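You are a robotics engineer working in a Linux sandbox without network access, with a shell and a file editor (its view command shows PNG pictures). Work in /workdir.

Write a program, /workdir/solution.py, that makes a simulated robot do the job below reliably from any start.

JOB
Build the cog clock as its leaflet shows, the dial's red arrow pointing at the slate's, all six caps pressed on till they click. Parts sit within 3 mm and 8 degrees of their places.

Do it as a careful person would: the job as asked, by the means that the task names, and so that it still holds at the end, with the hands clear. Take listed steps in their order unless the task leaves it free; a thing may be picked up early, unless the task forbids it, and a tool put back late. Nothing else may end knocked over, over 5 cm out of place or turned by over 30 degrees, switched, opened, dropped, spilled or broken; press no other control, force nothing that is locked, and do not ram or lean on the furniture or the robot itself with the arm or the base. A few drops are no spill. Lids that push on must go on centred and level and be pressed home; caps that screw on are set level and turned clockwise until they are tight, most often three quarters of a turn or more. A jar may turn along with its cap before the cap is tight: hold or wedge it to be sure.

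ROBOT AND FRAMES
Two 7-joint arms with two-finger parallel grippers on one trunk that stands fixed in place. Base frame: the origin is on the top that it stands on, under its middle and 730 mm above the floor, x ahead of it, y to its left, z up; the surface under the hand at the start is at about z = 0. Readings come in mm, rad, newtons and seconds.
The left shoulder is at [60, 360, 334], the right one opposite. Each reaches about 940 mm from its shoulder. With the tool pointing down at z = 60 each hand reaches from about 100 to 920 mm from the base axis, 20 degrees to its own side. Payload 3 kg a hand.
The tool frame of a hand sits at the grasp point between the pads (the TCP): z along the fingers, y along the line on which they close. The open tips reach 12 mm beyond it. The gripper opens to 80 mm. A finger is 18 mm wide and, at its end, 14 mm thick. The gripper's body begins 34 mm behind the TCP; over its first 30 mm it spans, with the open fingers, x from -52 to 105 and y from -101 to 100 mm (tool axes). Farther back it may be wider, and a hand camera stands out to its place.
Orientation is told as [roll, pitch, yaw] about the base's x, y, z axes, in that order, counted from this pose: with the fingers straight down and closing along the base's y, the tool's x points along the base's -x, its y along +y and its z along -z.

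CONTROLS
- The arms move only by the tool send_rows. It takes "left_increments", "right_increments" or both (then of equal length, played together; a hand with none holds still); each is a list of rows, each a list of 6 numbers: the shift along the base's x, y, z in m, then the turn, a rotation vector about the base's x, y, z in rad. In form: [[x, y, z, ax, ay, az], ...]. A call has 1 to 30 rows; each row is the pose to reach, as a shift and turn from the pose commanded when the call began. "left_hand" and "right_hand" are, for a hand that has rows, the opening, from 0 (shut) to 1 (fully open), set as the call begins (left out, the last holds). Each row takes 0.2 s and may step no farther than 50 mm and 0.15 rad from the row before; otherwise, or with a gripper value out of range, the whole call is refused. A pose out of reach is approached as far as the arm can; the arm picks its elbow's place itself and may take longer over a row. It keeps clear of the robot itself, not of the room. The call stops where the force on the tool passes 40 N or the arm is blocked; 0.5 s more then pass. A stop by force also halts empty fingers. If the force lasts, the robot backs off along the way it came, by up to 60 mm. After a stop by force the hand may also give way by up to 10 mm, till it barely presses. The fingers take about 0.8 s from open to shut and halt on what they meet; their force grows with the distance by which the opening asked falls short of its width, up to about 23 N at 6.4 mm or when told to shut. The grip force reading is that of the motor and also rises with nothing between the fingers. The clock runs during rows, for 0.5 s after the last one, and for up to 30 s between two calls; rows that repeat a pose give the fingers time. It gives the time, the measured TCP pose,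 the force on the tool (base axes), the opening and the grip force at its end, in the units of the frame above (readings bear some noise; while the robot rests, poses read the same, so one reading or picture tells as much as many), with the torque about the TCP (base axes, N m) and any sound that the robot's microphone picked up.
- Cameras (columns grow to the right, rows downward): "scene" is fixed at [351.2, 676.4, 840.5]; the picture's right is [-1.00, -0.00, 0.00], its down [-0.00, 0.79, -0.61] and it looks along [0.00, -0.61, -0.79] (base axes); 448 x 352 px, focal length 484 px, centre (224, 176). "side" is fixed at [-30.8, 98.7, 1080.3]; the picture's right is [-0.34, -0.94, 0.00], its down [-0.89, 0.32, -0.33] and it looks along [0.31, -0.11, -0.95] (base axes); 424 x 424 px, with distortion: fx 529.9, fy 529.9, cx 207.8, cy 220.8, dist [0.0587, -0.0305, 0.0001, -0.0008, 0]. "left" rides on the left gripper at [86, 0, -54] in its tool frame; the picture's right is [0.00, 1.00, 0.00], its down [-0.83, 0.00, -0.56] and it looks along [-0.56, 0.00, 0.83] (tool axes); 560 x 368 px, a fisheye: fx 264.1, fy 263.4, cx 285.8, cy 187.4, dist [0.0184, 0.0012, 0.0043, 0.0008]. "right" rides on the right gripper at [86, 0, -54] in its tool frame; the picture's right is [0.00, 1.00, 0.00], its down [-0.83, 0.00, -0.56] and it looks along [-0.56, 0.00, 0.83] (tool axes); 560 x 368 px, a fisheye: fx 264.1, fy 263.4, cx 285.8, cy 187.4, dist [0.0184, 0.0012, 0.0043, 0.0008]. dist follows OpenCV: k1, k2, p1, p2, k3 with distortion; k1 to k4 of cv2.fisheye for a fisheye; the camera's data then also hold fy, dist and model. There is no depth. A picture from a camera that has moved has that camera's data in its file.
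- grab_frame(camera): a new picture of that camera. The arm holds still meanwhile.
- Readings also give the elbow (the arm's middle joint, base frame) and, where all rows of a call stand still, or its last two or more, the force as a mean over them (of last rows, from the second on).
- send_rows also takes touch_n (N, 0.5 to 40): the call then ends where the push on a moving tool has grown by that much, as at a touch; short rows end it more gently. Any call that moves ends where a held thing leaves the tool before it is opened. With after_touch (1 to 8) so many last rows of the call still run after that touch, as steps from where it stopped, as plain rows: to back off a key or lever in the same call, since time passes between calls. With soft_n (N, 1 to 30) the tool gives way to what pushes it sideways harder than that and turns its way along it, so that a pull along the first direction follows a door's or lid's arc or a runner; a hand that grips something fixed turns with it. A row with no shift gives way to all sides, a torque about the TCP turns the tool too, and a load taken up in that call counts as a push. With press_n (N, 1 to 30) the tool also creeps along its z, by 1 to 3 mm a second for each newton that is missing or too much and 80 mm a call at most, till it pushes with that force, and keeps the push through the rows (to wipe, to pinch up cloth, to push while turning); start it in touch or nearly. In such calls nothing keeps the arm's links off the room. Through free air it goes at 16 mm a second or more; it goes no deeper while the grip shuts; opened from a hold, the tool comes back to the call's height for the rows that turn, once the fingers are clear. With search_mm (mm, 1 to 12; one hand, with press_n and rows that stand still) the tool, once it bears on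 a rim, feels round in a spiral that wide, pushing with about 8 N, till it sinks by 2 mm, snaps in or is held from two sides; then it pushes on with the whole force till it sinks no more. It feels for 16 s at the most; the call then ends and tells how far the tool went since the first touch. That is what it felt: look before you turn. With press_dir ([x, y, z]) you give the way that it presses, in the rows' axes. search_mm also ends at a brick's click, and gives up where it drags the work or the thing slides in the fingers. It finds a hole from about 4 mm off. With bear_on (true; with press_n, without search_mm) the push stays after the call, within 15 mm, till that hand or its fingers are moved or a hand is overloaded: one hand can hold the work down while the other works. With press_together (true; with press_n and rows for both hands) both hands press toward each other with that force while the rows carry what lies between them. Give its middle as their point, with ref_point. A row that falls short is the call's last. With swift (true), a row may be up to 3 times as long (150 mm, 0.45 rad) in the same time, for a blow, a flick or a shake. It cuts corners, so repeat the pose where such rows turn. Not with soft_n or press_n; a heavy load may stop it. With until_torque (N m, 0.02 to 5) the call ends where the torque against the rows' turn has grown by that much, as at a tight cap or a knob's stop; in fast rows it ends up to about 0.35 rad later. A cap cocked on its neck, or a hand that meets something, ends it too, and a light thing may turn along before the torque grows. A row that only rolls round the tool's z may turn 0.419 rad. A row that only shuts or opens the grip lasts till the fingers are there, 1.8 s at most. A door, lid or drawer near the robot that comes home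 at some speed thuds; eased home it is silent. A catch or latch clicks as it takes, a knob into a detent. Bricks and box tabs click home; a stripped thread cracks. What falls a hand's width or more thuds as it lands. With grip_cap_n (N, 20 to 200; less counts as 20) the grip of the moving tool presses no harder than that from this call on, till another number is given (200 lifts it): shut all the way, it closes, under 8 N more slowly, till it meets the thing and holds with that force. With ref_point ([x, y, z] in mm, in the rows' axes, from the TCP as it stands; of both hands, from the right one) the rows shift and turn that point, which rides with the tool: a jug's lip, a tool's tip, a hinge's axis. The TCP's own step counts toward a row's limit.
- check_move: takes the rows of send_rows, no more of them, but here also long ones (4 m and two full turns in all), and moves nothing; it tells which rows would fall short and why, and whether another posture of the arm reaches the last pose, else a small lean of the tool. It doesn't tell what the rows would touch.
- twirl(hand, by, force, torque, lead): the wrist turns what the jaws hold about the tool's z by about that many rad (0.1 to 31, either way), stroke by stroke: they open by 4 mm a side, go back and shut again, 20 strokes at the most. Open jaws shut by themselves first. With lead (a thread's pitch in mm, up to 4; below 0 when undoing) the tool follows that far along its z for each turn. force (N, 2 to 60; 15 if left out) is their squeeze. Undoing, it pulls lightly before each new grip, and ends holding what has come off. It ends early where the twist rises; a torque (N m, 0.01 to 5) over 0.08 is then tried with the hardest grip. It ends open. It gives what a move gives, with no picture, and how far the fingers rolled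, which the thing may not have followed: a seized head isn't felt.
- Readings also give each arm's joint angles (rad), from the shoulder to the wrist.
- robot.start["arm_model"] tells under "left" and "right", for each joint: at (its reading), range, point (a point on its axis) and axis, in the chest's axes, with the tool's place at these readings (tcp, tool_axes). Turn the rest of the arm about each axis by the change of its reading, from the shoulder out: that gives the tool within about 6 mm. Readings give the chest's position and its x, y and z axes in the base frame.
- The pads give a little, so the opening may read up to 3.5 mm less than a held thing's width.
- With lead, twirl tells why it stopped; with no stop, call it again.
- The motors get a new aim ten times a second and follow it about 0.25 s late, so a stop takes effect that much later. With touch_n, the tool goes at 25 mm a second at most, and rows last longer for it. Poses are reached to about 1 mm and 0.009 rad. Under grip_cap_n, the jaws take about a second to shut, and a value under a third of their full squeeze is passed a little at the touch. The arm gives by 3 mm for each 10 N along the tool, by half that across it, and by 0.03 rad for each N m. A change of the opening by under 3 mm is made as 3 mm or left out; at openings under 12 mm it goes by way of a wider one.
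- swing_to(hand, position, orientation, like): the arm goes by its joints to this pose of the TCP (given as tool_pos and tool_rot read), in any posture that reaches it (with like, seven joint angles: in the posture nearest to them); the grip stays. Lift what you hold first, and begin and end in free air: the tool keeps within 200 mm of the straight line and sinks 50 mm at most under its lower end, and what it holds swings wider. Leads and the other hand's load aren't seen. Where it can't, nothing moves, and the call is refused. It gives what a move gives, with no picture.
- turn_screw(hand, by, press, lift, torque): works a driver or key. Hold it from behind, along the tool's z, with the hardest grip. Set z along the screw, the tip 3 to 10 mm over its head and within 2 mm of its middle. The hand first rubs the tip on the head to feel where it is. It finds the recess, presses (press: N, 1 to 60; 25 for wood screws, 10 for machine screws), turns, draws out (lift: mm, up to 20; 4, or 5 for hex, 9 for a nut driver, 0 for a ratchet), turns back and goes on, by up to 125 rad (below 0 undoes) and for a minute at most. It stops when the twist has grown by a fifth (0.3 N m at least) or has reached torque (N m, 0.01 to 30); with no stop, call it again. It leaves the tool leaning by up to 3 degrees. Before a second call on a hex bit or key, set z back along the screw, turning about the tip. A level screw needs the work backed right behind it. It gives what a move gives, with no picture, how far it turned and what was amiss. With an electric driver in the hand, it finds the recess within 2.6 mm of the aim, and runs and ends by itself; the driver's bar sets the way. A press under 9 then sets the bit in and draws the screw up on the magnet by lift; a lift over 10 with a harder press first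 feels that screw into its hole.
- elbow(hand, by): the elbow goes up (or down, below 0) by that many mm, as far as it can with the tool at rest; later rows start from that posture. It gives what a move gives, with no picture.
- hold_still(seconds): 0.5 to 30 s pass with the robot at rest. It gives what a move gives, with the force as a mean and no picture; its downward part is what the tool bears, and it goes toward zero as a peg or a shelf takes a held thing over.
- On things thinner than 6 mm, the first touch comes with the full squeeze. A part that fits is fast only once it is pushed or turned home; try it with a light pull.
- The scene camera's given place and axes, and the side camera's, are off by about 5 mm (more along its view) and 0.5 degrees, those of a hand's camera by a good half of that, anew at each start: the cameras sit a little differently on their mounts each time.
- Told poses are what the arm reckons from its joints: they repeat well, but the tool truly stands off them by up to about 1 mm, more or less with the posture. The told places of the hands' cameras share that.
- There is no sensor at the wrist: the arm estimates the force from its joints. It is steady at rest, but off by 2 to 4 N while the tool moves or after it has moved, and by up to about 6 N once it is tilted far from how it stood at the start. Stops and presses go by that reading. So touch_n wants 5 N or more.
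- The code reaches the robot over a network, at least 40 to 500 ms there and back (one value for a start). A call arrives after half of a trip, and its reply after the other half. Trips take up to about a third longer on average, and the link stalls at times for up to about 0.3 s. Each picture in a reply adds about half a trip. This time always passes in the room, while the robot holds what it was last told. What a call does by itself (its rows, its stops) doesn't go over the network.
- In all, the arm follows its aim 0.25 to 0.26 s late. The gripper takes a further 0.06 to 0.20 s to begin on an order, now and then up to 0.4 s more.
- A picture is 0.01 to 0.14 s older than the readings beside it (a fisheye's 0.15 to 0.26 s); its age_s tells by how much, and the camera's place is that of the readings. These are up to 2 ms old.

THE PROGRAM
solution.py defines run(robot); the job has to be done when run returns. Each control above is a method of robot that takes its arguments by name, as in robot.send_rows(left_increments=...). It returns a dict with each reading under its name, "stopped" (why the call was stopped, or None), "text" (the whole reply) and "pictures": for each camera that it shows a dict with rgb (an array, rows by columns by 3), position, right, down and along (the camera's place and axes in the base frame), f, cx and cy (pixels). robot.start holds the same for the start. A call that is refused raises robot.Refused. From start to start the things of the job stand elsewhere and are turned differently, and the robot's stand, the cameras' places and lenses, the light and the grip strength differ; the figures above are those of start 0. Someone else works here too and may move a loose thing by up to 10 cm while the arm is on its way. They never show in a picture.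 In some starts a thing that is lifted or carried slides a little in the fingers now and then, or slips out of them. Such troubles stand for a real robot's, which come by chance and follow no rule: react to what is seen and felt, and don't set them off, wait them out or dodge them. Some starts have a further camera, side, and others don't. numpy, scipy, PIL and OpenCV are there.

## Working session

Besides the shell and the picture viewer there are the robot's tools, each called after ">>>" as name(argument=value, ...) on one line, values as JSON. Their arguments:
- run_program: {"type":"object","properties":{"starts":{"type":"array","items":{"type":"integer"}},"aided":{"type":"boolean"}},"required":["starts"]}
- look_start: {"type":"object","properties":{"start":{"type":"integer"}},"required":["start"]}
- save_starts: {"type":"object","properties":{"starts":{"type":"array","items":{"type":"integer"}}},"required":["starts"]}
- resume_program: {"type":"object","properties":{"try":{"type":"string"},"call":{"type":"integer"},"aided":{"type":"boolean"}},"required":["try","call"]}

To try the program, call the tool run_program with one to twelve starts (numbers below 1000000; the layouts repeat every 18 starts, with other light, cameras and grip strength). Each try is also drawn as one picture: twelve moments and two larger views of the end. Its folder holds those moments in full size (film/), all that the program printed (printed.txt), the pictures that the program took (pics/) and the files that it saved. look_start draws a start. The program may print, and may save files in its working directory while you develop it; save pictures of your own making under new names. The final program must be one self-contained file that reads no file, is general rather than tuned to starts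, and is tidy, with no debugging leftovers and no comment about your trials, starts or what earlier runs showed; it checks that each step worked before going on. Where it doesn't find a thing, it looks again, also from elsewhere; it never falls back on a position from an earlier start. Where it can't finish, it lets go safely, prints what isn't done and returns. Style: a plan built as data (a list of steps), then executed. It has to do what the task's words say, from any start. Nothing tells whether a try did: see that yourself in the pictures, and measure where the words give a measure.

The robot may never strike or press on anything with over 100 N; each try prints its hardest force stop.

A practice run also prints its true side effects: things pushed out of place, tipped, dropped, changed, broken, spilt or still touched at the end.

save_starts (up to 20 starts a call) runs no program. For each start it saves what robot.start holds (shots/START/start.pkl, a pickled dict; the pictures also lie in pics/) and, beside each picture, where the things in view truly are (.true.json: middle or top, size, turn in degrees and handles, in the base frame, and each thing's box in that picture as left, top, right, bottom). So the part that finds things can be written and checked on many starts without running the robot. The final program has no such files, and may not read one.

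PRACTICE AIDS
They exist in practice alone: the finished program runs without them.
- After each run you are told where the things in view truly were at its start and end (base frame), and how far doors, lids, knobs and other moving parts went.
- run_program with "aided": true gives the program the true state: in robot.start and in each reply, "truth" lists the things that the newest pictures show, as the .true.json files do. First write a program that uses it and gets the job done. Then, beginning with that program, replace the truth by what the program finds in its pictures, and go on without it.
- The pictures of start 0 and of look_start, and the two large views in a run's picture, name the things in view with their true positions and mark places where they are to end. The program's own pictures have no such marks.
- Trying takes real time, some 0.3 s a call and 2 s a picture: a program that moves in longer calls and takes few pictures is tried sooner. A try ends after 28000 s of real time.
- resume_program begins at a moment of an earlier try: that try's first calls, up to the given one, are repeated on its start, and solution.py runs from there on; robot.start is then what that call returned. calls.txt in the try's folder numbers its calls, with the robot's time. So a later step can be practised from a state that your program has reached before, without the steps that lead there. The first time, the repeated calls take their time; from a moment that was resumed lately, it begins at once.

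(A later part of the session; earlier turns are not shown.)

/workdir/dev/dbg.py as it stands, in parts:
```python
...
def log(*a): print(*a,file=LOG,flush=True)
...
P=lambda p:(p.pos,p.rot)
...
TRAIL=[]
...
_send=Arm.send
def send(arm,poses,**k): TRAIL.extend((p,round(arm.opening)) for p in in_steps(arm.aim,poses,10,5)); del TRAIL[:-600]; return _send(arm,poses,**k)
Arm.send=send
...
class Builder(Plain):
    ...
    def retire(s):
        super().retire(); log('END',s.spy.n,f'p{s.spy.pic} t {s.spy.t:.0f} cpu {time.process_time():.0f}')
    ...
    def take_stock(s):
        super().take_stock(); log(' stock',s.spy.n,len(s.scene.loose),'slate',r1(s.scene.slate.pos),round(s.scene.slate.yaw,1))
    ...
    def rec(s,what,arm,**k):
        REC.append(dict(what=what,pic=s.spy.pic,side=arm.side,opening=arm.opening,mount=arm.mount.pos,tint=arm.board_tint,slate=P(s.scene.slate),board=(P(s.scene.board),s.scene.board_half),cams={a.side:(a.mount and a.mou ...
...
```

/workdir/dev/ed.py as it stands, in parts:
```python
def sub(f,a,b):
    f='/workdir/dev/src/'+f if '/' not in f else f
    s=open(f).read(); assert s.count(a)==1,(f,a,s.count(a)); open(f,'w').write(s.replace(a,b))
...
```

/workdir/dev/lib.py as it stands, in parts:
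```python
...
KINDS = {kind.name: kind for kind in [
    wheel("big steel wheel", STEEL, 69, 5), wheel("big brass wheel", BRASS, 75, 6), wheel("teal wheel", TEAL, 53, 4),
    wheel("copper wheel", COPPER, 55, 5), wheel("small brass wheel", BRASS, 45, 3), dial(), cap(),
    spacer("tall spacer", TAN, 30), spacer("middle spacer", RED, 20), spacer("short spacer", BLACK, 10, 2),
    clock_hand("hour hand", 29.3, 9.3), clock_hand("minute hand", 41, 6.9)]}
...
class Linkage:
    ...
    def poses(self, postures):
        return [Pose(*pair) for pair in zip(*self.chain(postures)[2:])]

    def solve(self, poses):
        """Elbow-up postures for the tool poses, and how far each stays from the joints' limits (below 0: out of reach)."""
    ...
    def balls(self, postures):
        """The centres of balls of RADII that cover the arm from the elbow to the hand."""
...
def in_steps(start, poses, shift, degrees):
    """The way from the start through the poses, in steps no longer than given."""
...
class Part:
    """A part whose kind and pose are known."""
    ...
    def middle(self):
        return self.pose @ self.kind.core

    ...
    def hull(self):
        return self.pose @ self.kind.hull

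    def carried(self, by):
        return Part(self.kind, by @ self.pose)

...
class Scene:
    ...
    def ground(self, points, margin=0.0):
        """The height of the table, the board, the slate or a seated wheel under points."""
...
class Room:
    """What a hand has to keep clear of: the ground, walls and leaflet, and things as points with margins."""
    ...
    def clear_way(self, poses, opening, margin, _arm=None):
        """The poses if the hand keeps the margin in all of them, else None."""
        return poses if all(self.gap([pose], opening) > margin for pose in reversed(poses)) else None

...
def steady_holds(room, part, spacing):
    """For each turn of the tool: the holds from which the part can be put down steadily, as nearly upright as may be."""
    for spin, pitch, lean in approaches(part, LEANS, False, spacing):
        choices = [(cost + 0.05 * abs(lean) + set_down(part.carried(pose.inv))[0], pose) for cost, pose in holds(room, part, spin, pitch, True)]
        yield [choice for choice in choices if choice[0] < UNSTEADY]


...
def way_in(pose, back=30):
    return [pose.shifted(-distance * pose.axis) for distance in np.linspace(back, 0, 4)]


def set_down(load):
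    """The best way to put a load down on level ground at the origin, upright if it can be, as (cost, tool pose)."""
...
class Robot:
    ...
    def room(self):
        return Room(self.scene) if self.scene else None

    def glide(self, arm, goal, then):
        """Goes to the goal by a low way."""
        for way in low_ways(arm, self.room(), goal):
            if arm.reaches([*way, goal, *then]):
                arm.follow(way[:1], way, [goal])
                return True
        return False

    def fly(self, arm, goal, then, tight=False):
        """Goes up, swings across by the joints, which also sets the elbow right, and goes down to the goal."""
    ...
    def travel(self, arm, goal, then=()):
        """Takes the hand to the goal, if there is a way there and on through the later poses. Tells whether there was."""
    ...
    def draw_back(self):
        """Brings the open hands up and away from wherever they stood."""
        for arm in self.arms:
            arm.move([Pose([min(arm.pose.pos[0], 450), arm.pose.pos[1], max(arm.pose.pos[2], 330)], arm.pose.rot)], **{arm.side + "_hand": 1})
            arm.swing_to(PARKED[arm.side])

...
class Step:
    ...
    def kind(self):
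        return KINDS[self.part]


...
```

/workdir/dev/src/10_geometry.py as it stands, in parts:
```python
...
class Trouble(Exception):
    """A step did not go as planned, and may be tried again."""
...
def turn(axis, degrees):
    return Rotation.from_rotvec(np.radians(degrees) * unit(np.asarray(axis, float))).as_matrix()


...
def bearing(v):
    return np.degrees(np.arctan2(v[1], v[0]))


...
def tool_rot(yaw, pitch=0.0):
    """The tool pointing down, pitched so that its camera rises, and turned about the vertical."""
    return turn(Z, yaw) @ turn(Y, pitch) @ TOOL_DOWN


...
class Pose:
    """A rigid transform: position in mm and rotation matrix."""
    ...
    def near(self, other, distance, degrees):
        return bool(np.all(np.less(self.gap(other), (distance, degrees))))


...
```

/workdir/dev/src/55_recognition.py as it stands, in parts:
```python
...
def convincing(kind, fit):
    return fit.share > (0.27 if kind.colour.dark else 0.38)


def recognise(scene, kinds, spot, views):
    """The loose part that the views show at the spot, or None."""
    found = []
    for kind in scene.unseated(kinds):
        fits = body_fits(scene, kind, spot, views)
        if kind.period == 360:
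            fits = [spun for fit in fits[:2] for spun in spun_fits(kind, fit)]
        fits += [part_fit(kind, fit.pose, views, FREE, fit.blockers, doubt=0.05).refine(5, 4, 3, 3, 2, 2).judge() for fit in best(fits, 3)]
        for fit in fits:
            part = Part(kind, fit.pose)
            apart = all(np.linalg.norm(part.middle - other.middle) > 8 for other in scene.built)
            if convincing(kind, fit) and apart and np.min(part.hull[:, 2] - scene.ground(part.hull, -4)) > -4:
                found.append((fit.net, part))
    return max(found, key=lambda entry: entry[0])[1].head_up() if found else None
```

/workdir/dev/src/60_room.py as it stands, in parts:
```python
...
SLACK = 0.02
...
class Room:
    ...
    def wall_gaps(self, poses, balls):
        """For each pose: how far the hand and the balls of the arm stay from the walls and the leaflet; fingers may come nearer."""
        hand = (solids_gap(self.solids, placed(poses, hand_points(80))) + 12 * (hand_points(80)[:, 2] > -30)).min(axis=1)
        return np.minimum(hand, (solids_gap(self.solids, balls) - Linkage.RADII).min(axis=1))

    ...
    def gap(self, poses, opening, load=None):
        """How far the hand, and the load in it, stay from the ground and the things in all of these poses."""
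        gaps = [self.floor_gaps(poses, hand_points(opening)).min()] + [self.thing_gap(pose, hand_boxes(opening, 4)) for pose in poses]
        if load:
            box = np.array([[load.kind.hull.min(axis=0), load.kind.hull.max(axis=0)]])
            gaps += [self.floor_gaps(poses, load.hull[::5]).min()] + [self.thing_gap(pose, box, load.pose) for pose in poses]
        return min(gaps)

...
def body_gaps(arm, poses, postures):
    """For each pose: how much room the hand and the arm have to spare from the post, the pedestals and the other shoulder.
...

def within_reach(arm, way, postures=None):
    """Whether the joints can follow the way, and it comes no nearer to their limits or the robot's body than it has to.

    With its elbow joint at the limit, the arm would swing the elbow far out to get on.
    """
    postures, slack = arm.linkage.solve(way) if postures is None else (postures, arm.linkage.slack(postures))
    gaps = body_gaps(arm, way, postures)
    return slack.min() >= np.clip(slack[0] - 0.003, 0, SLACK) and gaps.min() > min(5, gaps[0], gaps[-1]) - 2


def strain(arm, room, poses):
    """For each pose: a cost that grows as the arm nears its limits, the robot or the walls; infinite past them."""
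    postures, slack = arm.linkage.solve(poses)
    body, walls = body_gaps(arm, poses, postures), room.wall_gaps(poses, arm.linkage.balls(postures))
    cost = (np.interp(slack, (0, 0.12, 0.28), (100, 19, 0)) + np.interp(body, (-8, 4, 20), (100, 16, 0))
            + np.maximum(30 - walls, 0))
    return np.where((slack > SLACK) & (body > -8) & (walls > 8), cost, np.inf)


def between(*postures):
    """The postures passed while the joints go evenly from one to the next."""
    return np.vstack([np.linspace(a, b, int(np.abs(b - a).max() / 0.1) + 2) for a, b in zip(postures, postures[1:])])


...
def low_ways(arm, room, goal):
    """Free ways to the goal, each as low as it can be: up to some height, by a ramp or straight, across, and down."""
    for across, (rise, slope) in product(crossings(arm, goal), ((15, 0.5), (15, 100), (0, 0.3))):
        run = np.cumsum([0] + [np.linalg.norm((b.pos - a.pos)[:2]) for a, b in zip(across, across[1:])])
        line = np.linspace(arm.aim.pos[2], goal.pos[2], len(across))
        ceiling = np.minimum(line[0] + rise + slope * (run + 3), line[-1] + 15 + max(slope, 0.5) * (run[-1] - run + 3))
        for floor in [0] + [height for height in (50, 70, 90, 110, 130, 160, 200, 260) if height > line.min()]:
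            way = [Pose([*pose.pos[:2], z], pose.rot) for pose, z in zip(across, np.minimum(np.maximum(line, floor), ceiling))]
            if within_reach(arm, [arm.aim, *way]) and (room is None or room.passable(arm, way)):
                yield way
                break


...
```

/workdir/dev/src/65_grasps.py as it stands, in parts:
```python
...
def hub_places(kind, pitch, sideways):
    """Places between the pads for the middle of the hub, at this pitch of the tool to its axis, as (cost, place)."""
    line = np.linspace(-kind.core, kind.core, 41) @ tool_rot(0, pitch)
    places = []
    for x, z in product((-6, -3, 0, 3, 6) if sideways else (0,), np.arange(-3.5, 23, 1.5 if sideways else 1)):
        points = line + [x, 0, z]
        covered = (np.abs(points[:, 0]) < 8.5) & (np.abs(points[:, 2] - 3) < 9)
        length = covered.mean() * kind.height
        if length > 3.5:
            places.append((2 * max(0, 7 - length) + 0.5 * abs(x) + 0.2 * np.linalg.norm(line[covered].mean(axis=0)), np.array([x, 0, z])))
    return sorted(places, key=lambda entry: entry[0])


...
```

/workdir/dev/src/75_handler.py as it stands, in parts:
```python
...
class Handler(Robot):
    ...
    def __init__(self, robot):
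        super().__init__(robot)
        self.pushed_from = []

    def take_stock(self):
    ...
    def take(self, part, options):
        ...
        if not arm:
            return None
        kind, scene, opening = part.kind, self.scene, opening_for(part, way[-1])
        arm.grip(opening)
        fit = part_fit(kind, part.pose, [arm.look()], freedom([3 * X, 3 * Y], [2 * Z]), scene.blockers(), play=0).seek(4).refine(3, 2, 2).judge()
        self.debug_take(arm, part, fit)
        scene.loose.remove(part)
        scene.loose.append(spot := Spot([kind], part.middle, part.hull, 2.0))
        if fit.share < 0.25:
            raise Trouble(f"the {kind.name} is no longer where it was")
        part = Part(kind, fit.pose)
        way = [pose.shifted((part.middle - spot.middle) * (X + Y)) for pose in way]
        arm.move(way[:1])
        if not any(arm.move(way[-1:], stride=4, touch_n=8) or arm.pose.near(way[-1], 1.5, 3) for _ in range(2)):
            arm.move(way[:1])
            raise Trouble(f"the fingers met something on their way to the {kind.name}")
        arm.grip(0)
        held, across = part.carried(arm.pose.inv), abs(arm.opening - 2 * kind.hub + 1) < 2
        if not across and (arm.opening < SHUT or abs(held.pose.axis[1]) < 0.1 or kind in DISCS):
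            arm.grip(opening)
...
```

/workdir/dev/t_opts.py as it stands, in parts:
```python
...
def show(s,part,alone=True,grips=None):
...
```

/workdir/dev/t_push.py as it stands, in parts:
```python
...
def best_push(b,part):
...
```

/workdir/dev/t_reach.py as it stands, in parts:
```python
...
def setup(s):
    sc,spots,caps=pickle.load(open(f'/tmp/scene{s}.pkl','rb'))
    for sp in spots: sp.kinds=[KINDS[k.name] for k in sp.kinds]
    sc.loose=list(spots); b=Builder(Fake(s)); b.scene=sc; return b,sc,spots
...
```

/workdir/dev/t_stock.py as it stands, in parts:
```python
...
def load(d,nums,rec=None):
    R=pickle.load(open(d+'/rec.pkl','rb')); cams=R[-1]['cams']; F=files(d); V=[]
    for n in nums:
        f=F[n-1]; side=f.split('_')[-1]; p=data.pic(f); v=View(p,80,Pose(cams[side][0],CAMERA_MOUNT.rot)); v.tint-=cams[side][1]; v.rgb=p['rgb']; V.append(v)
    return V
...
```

```bash
cd /workdir && python dev/brief.py 027_start10 | cut -c1-200 | head -30; python dev/brief.py 027_start9 | cut -c1-200 | tail -50; python dev/brief.py 027_start1 | cut -c1-200
```

```text
== 027_start10
[4 big steel wheel lower right]  stock 33 19 slate [398.7 -91.5 24.0] 12.2
 examine 46 p10 [525.6 -343.5 5.0] 10 -> (big steel wheel [523.9 -342.7 17.0] e[0.9 1.3 -0.0] tilt 20/20 ey 2.3) 3s
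  entry 64 False nudgebrink 0 [-0.0 -0.3] at [-1.1 0.8] depth 3.1 right
[75 big brass wheel upper left]   entry 111 False nudgebrink 0 [-0.1 -0.1] at [-0.0 -0.8] depth 3.1 left
  entry 118 False nudgebrink -1 [-1.1 0.8] at [-0.8 -0.6] depth 2.8 left
[129 tall spacer centre]  take 156 tall spacer 96 (left 15.0 hub [-0.3 -0.0 16.7] tilt 25 yaw -2 j [0.0 0.0 2.9]) p24 sh0.77 d[0.3 0.1] 11s
[170 middle spacer upper right] [206 short spacer left]   entry 256 False nudgebrink 0 [0.0 0.1] at [0.7 -0.6] depth 1.9 right
  entry 263 False nudgebrink -1 [-1.5 -0.4] at [-1.5 0.0] depth 0.5 right
  entry 270 False nudgebrink 1 [0.2 0.4] at [0.4 0.4] depth 1.0 right
[280 short spacer right]  examine 314 p45 [182.7 313.9 5.0] 10 -> (short spacer [184.0 313.9 7.5] e[2.0 0.9 -0.5] tilt 85/90 ey 0.0) 5s
 take 314 short spacer 0 None  0s
 take 314 short spacer 168 None  2s
 take 314 short spacer 243 None  2s
(2 checks) push 334 short spacer [184.0 313.9 7.5] (right [203.2 330.1 27.6] tilt 45 to [170.9 299.6 8.3]) 1s
 examine 353 p47 [170.9 299.6 8.3] 25 -> (short spacer [174.8 311.0 8.0] e[1.8 1.1 -0.0] tilt 90/90 ey 0.0) 4s
 take 353 short spacer 0 None  0s
 aside 377 [331.9 50.2 20.0] tilt 90
 examine 397 p50 [331.9 50.2 20.0] 12 -> (short spacer [330.9 47.0 20.0] e[0.9 1.0 -0.0] tilt 90/90 ey 0.0) 1s
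 take 397 short spacer 0 None  0s
  pre-grasp p51 sh0.23 d[1.6 -0.8]
  TROUBLE the short spacer is no longer where it was
 examine 421 p53 [330.9 47.0 20.0] 10 -> (short spacer [331.0 47.7 20.0] e[1.0 1.8 -0.0] tilt 90/90 ey 0.0) 1s
 take 421 short spacer 0 None  0s
  pre-grasp p54 sh0.22 d[2.5 0.1]
  TROUBLE the short spacer is no longer where it was
 examine 445 p56 [331.0 47.7 20.0] 10 -> (short spacer [331.0 47.5 20.0] e[1.0 1.6 -0.0] tilt 90/90 ey 0.0) 1s
 take 445 short spacer 0 None  0s
  pre-grasp p57 sh0.23 d[2.0 -0.3]
  TROUBLE the short spacer is no longer where it was
  pre-grasp p109 sh0.29 d[0.0 0.3]
 aside 1024 [379.6 -208.7 19.5] tilt 90
 examine 1035 p111 [379.6 -208.7 19.5] 12 -> (hour hand [379.9 -209.7 19.5] e[-0.3 0.6 0.4] tilt 90/90 ey -83.8) 2s
 take 1035 hour hand 0 None  0s
 take 1035 hour hand 0 None  1s
 aside 1050 [379.6 -208.7 19.5] tilt 90
 examine 1065 p114 [379.6 -208.7 19.5] 12 -> (hour hand [380.4 -199.1 19.5] e[0.4 0.8 0.4] tilt 90/90 ey -83.0) 2s
 take 1065 hour hand 0 None  0s
 take 1065 hour hand 0 None  1s
 aside 1082 [420.2 -468.4 11.7] tilt 90
 examine 1093 p117 [420.2 -468.4 11.7] 12 -> (hour hand [421.1 -469.7 7.5] e[0.1 0.9 -0.8] tilt 90/90 ey -78.8) 2s
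 take 1093 hour hand 0 None  0s
 take 1093 hour hand 3 None  1s
 aside 1110 [440.4 -468.1 7.4] tilt 90
 examine 1121 p120 [440.4 -468.1 7.4] 12 -> (hour hand [442.5 -469.8 6.1] e[-0.2 0.8 -0.8] tilt 90/90 ey -85.6) 2s
 take 1121 hour hand 0 None  0s
 take 1121 hour hand 0 None  1s
  pre-grasp p121 sh0.21 d[-0.9 -0.2]
  TROUBLE the hour hand is no longer where it was
 examine 1141 p123 [442.5 -469.8 6.1] 10 -> None 2s
 stock 1199 3 slate [315.0 2.2 24.0] -89.9
 examine 1226 p136 [442.2 -471.6 5.0] 10 -> None 4s
 stock 1285 3 slate [315.0 2.2 24.0] -89.9
 examine 1326 p151 [442.5 -471.4 5.0] 10 -> None 4s
 examine 1340 p153 [357.1 -75.7 41.5] 42 -> None 14s
 examine 1354 p155 [273.1 -75.8 31.5] 42 -> None 13s
 examine 1368 p157 [357.0 2.3 61.5] 42 -> None 10s
 examine 1378 p159 [273.0 2.2 61.5] 42 -> (hour hand [280.5 -40.0 32.0] tilt 46) 7s
 take 1378 hour hand 0 None  0s
 take 1378 hour hand 0 None  1s
 take 1378 hour hand 16 None  1s
 push 1378 hour hand [280.5 -40.0 32.0] False 0s
 take 1390 minute hand 2433 (right 14.0 hub [-6.8 -0.0 10.4] tilt 40 yaw -22 j [0.2 0.1 2.7]) p160 sh0.74 d[0.1 -0.1] 9s
 aside 1397 [360.3 -228.4 16.6] tilt 0
 take 1397 hour hand 0 None  0s
 take 1397 hour hand 0 None  1s
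 take 1397 hour hand 16 None  1s
 push 1397 hour hand [280.5 -40.0 32.0] False 0s
 examine 1412 p162 [272.9 80.2 41.5] 42 -> None 9s
 take 1412 hour hand 0 None  0s
 take 1412 hour hand 0 None  1s
 take 1412 hour hand 16 None  1s
 push 1412 hour hand [280.5 -40.0 32.0] False 0s
 examine 1431 p164 [356.9 80.3 31.5] 42 -> None 12s
 take 1431 hour hand 0 None  0s
 take 1431 hour hand 0 None  1s
 take 1431 hour hand 16 None  1s
 push 1431 hour hand [280.5 -40.0 32.0] False 0s
FAILED no hand can get at the hour hand
END 1437 p164 t 2218 cpu 302
== 027_start1
[4 big steel wheel lower right]  stock 33 19 slate [364.5 -1.3 24.0] -89.9
[68 big brass wheel upper left] [109 tall spacer centre]   ELBOW left 166 [157.1 118.4 260.6] [0.5 -1.0 0.6 2.9 0.7 1.3 0.6]
  ELBOW left 84 [367.6 -1.2 61.4] [0.2 0.5 0.6 2.4 -0.2 0.6 0.9]
[147 middle spacer upper right] [192 short spacer left]   ELBOW right 139 [339.7 75.1 89.7] [1.9 0.6 -0.9 2.3 0.8 0.6 1.0]
[231 short spacer right]   ELBOW right 112 [338.7 75.6 159.3] [2.1 0.4 -1.1 2.3 0.6 0.7 1.1]
[281 teal wheel right] [318 copper wheel left] [364 small brass wheel upper right] [403 cap lower right]   load 431 p57 firm sh0.49 net11 d[-1.0 0.0 -0.1] r[-0.0 0.0] e[-1.3 -2.0 2.3] tilt 0/0 ey 0.0 
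  seated 438 3.8
[446 cap upper left]   seated 498 1.7
[506 cap left]   seated 539 1.6
[547 cap right] (3 checks) take 574 cap 96 None  1s
 take 589 cap 3960 (left 14.8 hub [-5.6 0.0 10.0] tilt 53 yaw -5 j [0.3 0.3 2.9]) p71 sh0.56 d[-0.6 -0.5] 11s
 aside 596 [347.5 188.8 18.1] tilt 1
[635 cap upper right] [693 dial centre] [737 hour hand centre]   confirm 804 p93 sh0.23 d[-0.1 0.1 -0.5] dyaw 1.2 e[-0.6 -0.6 -0.6] tilt 0/0 ey 0.8
[812 minute hand centre]   confirm 838 p97 sh0.25 d[-0.0 0.0 -0.8] dyaw -0.2 e[-1.0 -1.8 -0.9] tilt 0/0 ey -0.1
[846 cap centre]  take 866 cap 96 None  0s
 take 879 cap 3960 (right 14.8 hub [-6.6 0.0 9.8] tilt 53 yaw 15 j [0.3 0.3 2.9]) p101 sh0.76 d[0.0 0.3] 12s
 aside 886 [367.5 -229.9 18.1] tilt 1
  seated 917 1.8
END 931 p106 t 1456 cpu 100
```

```bash
cd /workdir && awk '/^STEP 236/,/# 303/' runs/027_start0/log.txt | cut -c1-220; sed -n 292,303p runs/027_start0/calls.txt | cut -c1-400; ls runs/027_start0
```

```text
STEP 236 short spacer left t 339 cpu 34
 examine 247 p33 [280.1, -120.5, 17.0] 10 -> ('hour hand', [275.4, -124.1, 16.5], 'e[-0.3, -0.0, -0.5] tilt 0/0 ey -0.7') 4s
 examine 266 p35 [211.3, 296.6, 17.0] 10 -> ('short spacer', [210.8, 295.6, 17.0], 'e[-1.2, -0.4, 0.0] tilt 0/0 ey 0.0') 5s
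 take 284 short spacer 96 ('right', 14.7, 'hub', [-0.1, -0.0, 12.5], 'tilt', 25, 'yaw', 30, 'j', [1.0, 0.1, 1.3]) p36 sh0.70 d[-1.2, 0.3] 1s
  load 289 p37 firm sh0.35 net6 d[-1.1, 0.0, -0.1] r[0.0, 0.0] e[-1.1, -1.1, 0.0] tilt 0/0 ey 0.0 | -10
  slate sh0.92 d[-0.7, -0.6, 0.7] yaw -4.1 tilt 0.4
  entry 293 True nudge,brink 0 [-0.4, 0.8] at [-0.1, 1.0] depth 3.5 right
  seated 297 -0.5 
  slate sh0.94 d[-0.3, 0.2, 0.2] yaw -4.1 tilt 0.4
  confirm 298 p38 sh0.49 d[-0.1, 0.0, 0.3] dyaw 0.0 e[-0.8, -0.1, 1.0] tilt 0/0 ey 0.0
STEP 298 short spacer right t 434 cpu 45
  # 300 send_rows {} [345.5, -96.3, 135.9] F [0.0, -2.3, 2.6] w 26.9 the arm was blocked (forearm on something outside) 
  ELBOW right 204 [345.5, -96.3, 135.9] [-1.1, 0.5, 1.4, 2.8, -1.1, 0.2, -3.4]
  TROUBLE the right arm was stopped on its way
  # 301 send_rows {} [344.2, -95.5, 143.0] F [0.5, -1.0, 3.2] w 26.9 the arm was blocked (forearm on something outside) 
  # 303 send_rows {} [342.3, -94.2, 150.3] F [0.3, -0.9, 5.4] w 26.9 the arm was blocked (forearm on something outside) 
292 421.8 s send_rows
293 425.3 s send_rows
294 427.8 s send_rows
295 430.1 s send_rows
296 431.7 s send_rows
297 433.6 s send_rows
298 433.8 s grab_frame
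299 434.6 s check_move
300 438.3 s send_rows
301 440.8 s send_rows
302 441.3 s check_move
303 442.3 s send_rows
calls.txt
film
film.png
log.txt
pics
printed.txt
rec.pkl
solution.py
```

```bash
cd /workdir && awk '/^STEP .* hour hand/,/aside 1082/' runs/027_start9/log.txt | cut -c1-200 | grep -v '^  #'; awk '/^STEP 109/,/^STEP 281/' runs/027_start1/log.txt | cut -c1-200 | grep -v 'touch\|slate\|load\|entry'
```

```text
STEP 941 hour hand centre t 1450 cpu 155
 take 941 hour hand 0 None  0s
 take 941 hour hand 165 None  4s
 take 954 hour hand 747 ('left', 13.7, 'hub', [-5.9, -0.0, 10.8], 'tilt', 30, 'yaw', -5, 'j', [0.2, 0.3, 2.8]) p103 sh0.48 d[-0.2, -0.0] 3s
 aside 961 [359.5, 211.2, 16.5] tilt 180
 examine 972 p105 [359.5, 211.2, 16.5] 12 -> ('hour hand', [358.1, 212.2, 16.5], 'e[-0.2, 0.6, -0.5] tilt 180/180 ey -143.9') 2s
 take 972 hour hand 0 None  0s
 take 990 hour hand 92 ('right', 13.7, 'hub', [0.3, -0.0, 12.7], 'tilt', 22, 'yaw', -3, 'j', [0.7, -0.1, 1.9]) p106 sh0.50 d[-0.1, -0.2] 2s
 aside 996 [359.6, -208.3, 20.4] tilt 106
 examine 1011 p108 [359.6, -208.3, 20.4] 12 -> ('hour hand', [373.7, -211.3, 19.5], 'e[-0.5, 0.7, 0.4] tilt 90/90 ey -83.3') 2s
 take 1011 hour hand 0 None  0s
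 take 1011 hour hand 0 None  1s
  pre-grasp p109 sh0.29 d[0.0, 0.3]
 take 1019 hour hand 253 ('right', 14.0, 'hub', [5.6, 0.0, 10.7], 'tilt', 15, 'yaw', 90, 'j', [0.2, -0.1, 2.7]) p109 sh0.29 d[0.0, 0.3] 1s
 aside 1024 [379.6, -208.7, 19.5] tilt 90
 examine 1035 p111 [379.6, -208.7, 19.5] 12 -> ('hour hand', [379.9, -209.7, 19.5], 'e[-0.3, 0.6, 0.4] tilt 90/90 ey -83.8') 2s
 take 1035 hour hand 0 None  0s
 take 1035 hour hand 0 None  1s
 take 1044 hour hand 254 ('right', 8.6, 'hub', [0.3, 0.0, 8.8], 'tilt', 15, 'yaw', 0, 'j', [0.2, 0.1, 2.7]) p112 sh0.44 d[0.7, -0.1] 1s
 aside 1050 [379.6, -208.7, 19.5] tilt 90
 examine 1065 p114 [379.6, -208.7, 19.5] 12 -> ('hour hand', [380.4, -199.1, 19.5], 'e[0.4, 0.8, 0.4] tilt 90/90 ey -83.0') 2s
 take 1065 hour hand 0 None  0s
 take 1065 hour hand 0 None  1s
 take 1077 hour hand 249 ('right', 8.6, 'hub', [-0.5, -0.0, 7.9], 'tilt', 15, 'yaw', -90, 'j', [0.2, 0.1, 2.7]) p115 sh0.57 d[0.0, -0.1] 1s
 aside 1082 [420.2, -468.4, 11.7] tilt 90
STEP 109 tall spacer centre t 165 cpu 14
 examine 124 p20 [150.7, 117.3, 5.0] 10 -> ('tall spacer', [153.7, 117.0, 15.0], 'e[-0.2, -1.0, 0.0] tilt 0/0 ey 0.0') 1s
 take 132 tall spacer 96 ('left', 15.1, 'hub', [0.0, 0.0, 19.8], 'tilt', 12, 'yaw', 2, 'j', [0.0, 0.3, 3.0]) p21 sh0.67 d[0.1, 0.0] 2s
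  ELBOW left 166 [157.1, 118.4, 260.6] [0.5, -1.0, 0.6, 2.9, 0.7, 1.3, 0.6]
  ELBOW left 84 [367.6, -1.2, 61.4] [0.2, 0.5, 0.6, 2.4, -0.2, 0.6, 0.9]
  seated 146 -0.3 
  confirm 147 p23 sh0.74 d[-0.0, 0.1, 0.3] dyaw 0.0 e[-1.3, -2.4, 1.0] tilt 0/0 ey 0.0
STEP 147 middle spacer upper right t 229 cpu 18
 examine 162 p25 [225.4, 326.8, 17.0] 10 -> ('middle spacer', [227.1, 326.3, 22.0], 'e[0.2, -0.7, 0.0] tilt 0/0 ey 0.0') 2s
 take 180 middle spacer 96 ('right', 15.1, 'hub', [0.1, -0.0, 8.5], 'tilt', 25, 'yaw', 20, 'j', [1.1, 0.1, 1.1]) p26 sh0.90 d[0.2, 0.9] 1s
  seated 191 -0.1 
  confirm 192 p28 sh0.67 d[-0.1, -0.0, -1.1] dyaw 0.0 e[-0.1, 0.0, -0.3] tilt 0/0 ey 0.0
STEP 192 short spacer left t 296 cpu 21
 examine 207 p30 [216.8, 116.6, 17.0] 10 -> ('short spacer', [216.8, 117.7, 17.0], 'e[-1.1, -0.3, 0.0] tilt 0/0 ey 0.0') 4s
 take 215 short spacer 96 ('right', 15.1, 'hub', [-0.1, 0.0, 9.9], 'tilt', 0, 'yaw', -101, 'j', [0.4, 0.0, 2.4]) p31 sh0.56 d[-0.0, -0.1] 0s
  ELBOW right 139 [339.7, 75.1, 89.7] [1.9, 0.6, -0.9, 2.3, 0.8, 0.6, 1.0]
  seated 230 -0.2 
  confirm 231 p33 sh0.46 d[-0.0, -0.1, -0.1] dyaw 0.0 e[-0.3, -0.9, 0.4] tilt 0/0 ey 0.0
STEP 231 short spacer right t 369 cpu 27
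  ELBOW right 112 [338.7, 75.6, 159.3] [2.1, 0.4, -1.1, 2.3, 0.6, 0.7, 1.1]
 examine 250 p35 [133.7, 211.1, 5.0] 10 -> ('short spacer', [135.0, 209.8, 5.0], 'e[0.1, -1.2, 0.0] tilt 0/0 ey 0.0') 4s
 take 267 short spacer 96 ('right', 15.1, 'hub', [0.6, 0.0, 10.5], 'tilt', 12, 'yaw', 150, 'j', [0.6, 0.1, 2.1]) p36 sh0.50 d[-2.5, -1.4] 1s
  seated 280 0.1 
  confirm 281 p38 sh0.44 d[-0.1, -0.0, 0.7] dyaw 0.0 e[-0.5, -0.7, 1.4] tilt 0/0 ey 0.0
STEP 281 teal wheel right t 445 cpu 32
```

```bash
cd /workdir/dev && cat > /tmp/t.py <<'EOF'
import sys; sys.path.insert(0,'/workdir/dev')
from t_reach import *
np.set_printoptions(precision=2)
b,sc,spots=setup(0)
for a in b.arms: print(a.linkage.limits.T)
a=b.arms[1]; q=np.array([[-1.1, 0.5, 1.4, 2.8, -1.1, 0.2, -3.4]]); p=a.linkage.poses(q)[0]; print(p.pos,180-p.tilt,bearing(-p.rot[:,0]),a.linkage.solve([p]))
R=[r for r in pickle.load(open('/workdir/runs/027_start0/rec.pkl','rb')) if r['what']=='push' and r['pic']==37]
e=Pose(*R[0]['end']); print(e.pos,180-e.tilt,bearing(-e.rot[:,0]))
W=[Pose(np.array([282,15,70])*(1-s)+s*np.array([384,-157,160]),e.rot) for s in np.linspace(0,1,9)]
for w,q,s in zip(W,*a.linkage.solve(W)): print(w.pos,q,round(s,2))
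EOF
python /tmp/t.py
```

```text
[[-2.86 -1.73 -2.86  0.1  -2.86 -0.58 -3.65]
 [ 2.86  1.73  2.86  3.04  2.86  3.12  2.08]]
[[-2.86 -1.73 -2.86  0.1  -2.86 -0.58 -3.65]
 [ 2.86  1.73  2.86  3.04  2.86  3.12  2.08]]
[ 364.02 -112.29  129.93] 19.88164868903388 -89.06785316691293 (array([[ 0.79, -0.04, -0.01,  2.8 ,  1.12,  0.21,  1.26]]), array([0.24]))
[281.44  10.04  40.81] 24.90923822279757 -93.68996527072527
[282.  15.  70.] [ 0.52  0.38  0.27  2.73 -0.63 -0.34 -3.26] 0.24
[294.75  -6.5   81.25] [ 0.36  0.34  0.33  2.75 -0.79 -0.31 -3.2 ] 0.27
[307.5 -28.   92.5] [ 0.14  0.31  0.44  2.74 -1.02 -0.26 -3.07] 0.29
[320.25 -49.5  103.75] [0.95 0.1  0.03 2.68 1.65 0.21 1.01] 0.36
[333. -71. 115.] [ 0.91  0.04 -0.01  2.73  1.52  0.24  1.07] 0.31
[345.75 -92.5  126.25] [ 0.84 -0.02 -0.02  2.77  1.39  0.27  1.13] 0.27
[ 358.5 -114.   137.5] [ 0.75 -0.08 -0.01  2.8   1.26  0.31  1.18] 0.23
[ 371.25 -135.5   148.75] [ 0.66 -0.13 -0.01  2.82  1.13  0.36  1.22] 0.21
[ 384. -157.  160.] [ 0.56 -0.18 -0.01  2.83  1.02  0.41  1.25] 0.2
```

```bash
cd /workdir/dev && cat > /tmp/t.py <<'EOF'
import sys; sys.path.insert(0,'/workdir/dev')
from t_reach import *
np.set_printoptions(precision=1)
b,sc,spots=setup(9)
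@cache
def hub_places(kind, pitch, sideways):
    line = np.linspace(-kind.core, kind.core, 41) @ tool_rot(0, pitch)
    places = []
    for x, z in product((-9,-8,-7,-6, -3, 0, 3, 6,7,8,9) if sideways else (0,), np.arange(-3.5, 23, 1.5 if sideways else 1)):
        points = line + [x, 0, z]
        covered = (np.abs(points[:, 0]) < 8.5) & (np.abs(points[:, 2] - 3) < 9)
        length = covered.mean() * kind.height
        if length > 3.5:
            places.append((2 * max(0, 7 - length) + 0.5 * abs(x) + 0.2 * np.linalg.norm(line[covered].mean(axis=0)), np.array([x, 0, z])))
    return sorted(places, key=lambda entry: entry[0])
for new in (0,1):
  if new: lib.hub_places=hub_places
  for name,roll in(('hour hand',-7),('minute hand',-7),('hour hand',7)):
    k=KINDS[name]; rot=turn(X,roll)@turn(Y,90); p=Part(k,Pose(np.array([380,-210,19.5])-rot@k.core,rot)); sc.loose=[p]; room=Room(sc,p)
    H=sorted([min(c,key=lambda c:c[0]) for c in steady_holds(room,p,15) if c],key=lambda c:c[0])
    print(name,'lowest brim',(p.pose@k.brim)[:,2].min().round(1),len(H))
    for c,pose in H[:3]:
        ld=p.carried(pose.inv); cc,t=set_down(ld); e=ld.carried(t); print('   c',round(c),'hub',ld.middle,'tilt',round(180-pose.tilt),'roll',round(np.degrees(np.arcsin(pose.rot[2,1]))),'-> tilt',round(e.pose.tilt),'mid z',e.middle[2].round(1),'low',e.hull[:,2].min().round(1),'clear',bool(room.clear_way(way_in(pose),27,1)))
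EOF
timeout 300 python /tmp/t.py
```

```text
hour hand lowest brim 12.5 0
minute hand lowest brim 12.7 2
   c 22 hub [-3.   0.  11.5] tilt 53 roll 0 -> tilt 4 mid z 8.5 low 3.4 clear True
   c 23 hub [-3.  -0.  11.5] tilt 50 roll 0 -> tilt 7 mid z 8.5 low 3.1 clear True
hour hand lowest brim 17.3 0
hour hand lowest brim 12.5 10
   c 28 hub [-8.   0.  11.5] tilt 12 roll 0 -> tilt 26 mid z 7.3 low 0.0 clear True
   c 34 hub [-8.  0.  7.] tilt 0 roll 0 -> tilt 38 mid z 8.1 low -0.0 clear True
   c 68 hub [8. 0. 7.] tilt 0 roll 0 -> tilt 90 mid z 7.4 low 0.0 clear True
minute hand lowest brim 12.7 15
   c 22 hub [-3.   0.  11.5] tilt 53 roll 0 -> tilt 4 mid z 8.5 low 3.4 clear True
   c 23 hub [-3.  -0.  11.5] tilt 50 roll 0 -> tilt 7 mid z 8.5 low 3.1 clear True
   c 28 hub [-8.   0.  11.5] tilt 12 roll 0 -> tilt 26 mid z 7.3 low 0.0 clear True
hour hand lowest brim 17.3 5
   c 28 hub [-8.   0.  11.5] tilt 12 roll 0 -> tilt 26 mid z 7.3 low 0.0 clear True
   c 34 hub [-8. -0. 10.] tilt 0 roll 0 -> tilt 38 mid z 8.1 low -0.0 clear True
   c 68 hub [ 8. -0.  7.] tilt 0 roll 0 -> tilt 90 mid z 7.4 low 0.0 clear True
```

```bash
cd /workdir && cat > /tmp/e.py <<'EOF'
from ed import *
sub('65_grasps.py','product((-6, -3, 0, 3, 6) if sideways','product((-8, -6, -3, 0, 3, 6, 8) if sideways')
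between('55_recognition.py','''            if convincing(kind, fit) and apart''','''    return max(found''','''            sunk = np.max(scene.ground(part.hull, -4) - part.hull[:, 2], initial=0)
            if convincing(kind, fit) and apart and sunk < 4:
                found.append((fit.net, part.carried(Pose(sunk * Z))))
''')
sub('75_handler.py','''        self.pushed_from = []
''','''        self.pushed_from, self.missed_at = [], []
''')
sub('75_handler.py','''        if fit.share < 0.25:
            raise Trouble(f"the {kind.name} is no longer where it was")
        part = Part(kind, fit.pose)
''','''        if fit.share > 0.25:
            part = Part(kind, fit.pose)
        elif all(np.linalg.norm(place - part.middle) > 5 for place in self.missed_at[-1:]):
            self.missed_at.append(part.middle)
            raise Trouble(f"the {kind.name} does not show where it was")
''')
between('60_room.py','def within_reach(arm','def between(','''def within_reach(arm, way, postures=None):
    """Whether the joints can follow the way smoothly, and it comes no nearer to their limits or the robot's body than it has to.

    At a joint's limit, or where the wrist would have to flip, the arm swings its elbow far out to get on.
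    """
    way = [way[0], *in_steps(way[0], way, 40, 10)] if postures is None else way
    postures, slack = arm.linkage.solve(way) if postures is None else (postures, arm.linkage.slack(postures))
    gaps, jump = body_gaps(arm, way, postures), np.abs(np.diff(postures, axis=0)).max(initial=0)
    return jump < 0.45 and slack.min() >= np.clip(slack[0] - 0.003, 0, SLACK) and gaps.min() > min(5, gaps[0], gaps[-1]) - 2


def strain(arm, room, poses):
    """For each pose: a cost that grows as the arm nears its limits, a straight wrist, the robot or the walls; infinite past them."""
    postures, slack = arm.linkage.solve(poses)
    body, walls = body_gaps(arm, poses, postures), room.wall_gaps(poses, arm.linkage.balls(postures))
    cost = (np.interp(slack, (0, 0.12, 0.28), (100, 19, 0)) + np.interp(postures[:, 5], (0.2, 0.45), (15, 0))
            + np.interp(body, (-8, 4, 20), (100, 16, 0)) + np.maximum(30 - walls, 0))
    return np.where((slack > SLACK) & (body > -8) & (walls > 8), cost, np.inf)


''')
sub('60_room.py','within_reach(arm, [arm.aim, *way])','within_reach(arm, [arm.aim, *way, goal])')
sub('/workdir/dev/dbg.py','''def send(arm,poses,**k): TRAIL.extend((p,round(arm.opening)) for p in in_steps(arm.aim,poses,10,5)); del TRAIL[:-600]; return _send(arm,poses,**k)''',
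'''MOVES=[]
def send(arm,poses,**k):
    TRAIL.extend((p,round(arm.opening)) for p in in_steps(arm.aim,poses,10,5)); del TRAIL[:-600]; q,a=arm.posture,arm.aim
    try: return _send(arm,poses,**k)
    finally:
        if not all(a.near(p,30,10) for p in poses): MOVES.append((arm.robot.n,arm.side,q,[P(p) for p in [a,*poses]],arm.posture,P(arm.pose))); pickle.dump(MOVES,open('moves.pkl','wb'))''')
EOF
PYTHONPATH=/workdir/dev python /tmp/e.py && cat > dev/x_glide.py <<'EOF'
def run(robot):
    b=Builder(robot); b.draw_back(); b.take_stock(); r=np.random.default_rng(1)
    for arm in b.arms:
        n=0
        while n<45:
            goal=Pose([r.uniform(150,520),r.uniform(-330,330),r.uniform(110,150)],tool_rot(r.uniform(0,360),r.choice([0,0,12,25,25,45])))
            room=b.room()
            if not strain(arm,room,[goal])[0]<40 or room.gap([goal],80)<10: continue
            n+=1; t=time.process_time()
            try:
                how='travel' if b.busy is not arm else 'glide' if b.glide(arm,goal,[]) else 'fly'
                if how!='glide': how+=' '+str(b.travel(arm,goal))
            except Trouble as e: how=str(e)
            q=arm.linkage.solve([arm.pose])[0]; d=np.linalg.norm(arm.linkage.balls(q)[0][:2].mean(0)-arm.linkage.balls(arm.posture[None])[0][:2].mean(0))
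            log('GO',b.spy.n,how,round(d),f'{time.process_time()-t:.1f}s')
            if d>70: b.fly(arm,goal,[])
    b.retire()
EOF
python dev/build.py dev/dbg.py dev/x_glide.py && cd dev && cat > /tmp/t.py <<'EOF'
import sys; sys.path.insert(0,'/workdir/dev')
from t_push import *; from t_opts import show
R=[r for r in pickle.load(open(f'/workdir/runs/027_start0/rec.pkl','rb')) if r['what']=='examine' and r['found'] and r['found'][0]=='minute hand']
p=Part(KINDS['minute hand'],Pose(*R[0]['found'][1])); p=p.carried(Pose(-p.hull[:,2].min()*Z))
b,sc,spots=setup(0); sc.loose=[p]; print(p.middle,best_push(b,p)); print(show(0,p,True,steady_holds))
EOF
timeout 300 python /tmp/t.py
```

```text
[184. -72.   8.] 188 l c-26 d[-31. -54.   0.] t15 | l c-26 d[-31. -54.   0.] t25 | r c-25 d[-31. -54.   0.] t25 | r c-22 d[-44. -44.   0.] t30
0 minute hand [184. -72.   8.] tilt 83 78 1s
    l 66 6 c34 g17 y-2 t10 h-8,-0,12 sl0.62 up1 | c46 g12 y-1 t5 h-8,0,10 sl0.57 up1 | c59 g6 y-1 t0 h-8,0,9 sl0.51 up1 | c64 g13 y-1 t5 h-8,13,10 sl0.61 up1
    r 59 5 c72 g27 y-179 t22 h8,0,10 sl0.28 up1 | c73 g27 y-178 t24 h8,0,10 sl0.27 up1 | c81 g21 y1 t18 h-8,0,10 sl0.27 up1 | c83 g8 y-1 t0 h-8,0,9 sl0.11 up1
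```

>>> run_program(starts=[3], aided=true)

```text
start 3: the program ran to its end; ended at 688 s after 316 calls; force stops 0; side effects: none; picture: runs/028_start3/film.png
truly, at the start (base frame, mm): slate plaque middle [365.0, 0.0, 52.0], turned -90.0 degrees; big brass wheel middle [515.0, 280.0, 18.0], turned 162.0 degrees; copper wheel middle [362.0, 295.0, 18.0], turned -66.0 degrees; short spacer middle [218.0, 334.0, 17.0], turned 16.0 degrees; big steel wheel middle [511.0, -363.0, 18.0], turned -135.0 degrees; teal wheel middle [385.0, -180.0, 18.0], turned 108.0 degrees; short spacer middle [131.0, 146.0, 5.0], turned 149.0 degrees; small brass wheel middle [389.0, 175.0, 18.0], turned 67.0 degrees; middle spacer middle [305.0, 397.0, 10.0], turned 113.0 degrees; tall spacer middle [177.0, 349.0, 15.0], turned -161.0 degrees; clock dial middle [327.0, -335.0, 18.0], turned -95.0 degrees; hour hand middle [230.0, -52.0, 17.0], turned 40.0 degrees; minute hand middle [110.0, -151.0, 5.0], turned -53.0 degrees; pearl cap middle [237.0, 165.0, 18.0], turned -90.0 degrees; pearl cap middle [209.0, -200.0, 18.0], turned 5.0 degrees; pearl cap middle [253.0, 202.0, 18.0], turned 15.0 degrees
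truly, at the end (base frame, mm): slate plaque middle [365.0, 0.0, 52.0], turned -90.0 degrees; big brass wheel middle [515.0, 280.0, 18.0], turned 162.0 degrees; copper wheel middle [362.0, 295.0, 18.0], turned -66.0 degrees; short spacer middle [218.0, 334.0, 17.0], turned 16.0 degrees; big steel wheel middle [511.0, -363.0, 18.0], turned -135.0 degrees; teal wheel middle [385.0, -180.0, 18.0], turned 108.0 degrees; short spacer middle [131.0, 146.0, 5.0], turned 149.0 degrees; small brass wheel middle [389.0, 175.0, 18.0], turned 67.0 degrees; middle spacer middle [305.0, 397.0, 10.0], turned 113.0 degrees; tall spacer middle [177.0, 349.0, 15.0], turned -161.0 degrees; clock dial middle [327.0, -335.0, 18.0], turned -95.0 degrees; hour hand middle [230.0, -52.0, 17.0], turned 40.0 degrees; minute hand middle [110.0, -151.0, 5.0], turned -53.0 degrees; pearl cap middle [237.0, 165.0, 18.0], turned -90.0 degrees; pearl cap middle [209.0, -200.0, 18.0], turned 5.0 degrees; pearl cap middle [253.0, 202.0, 18.0], turned 15.0 degrees
```

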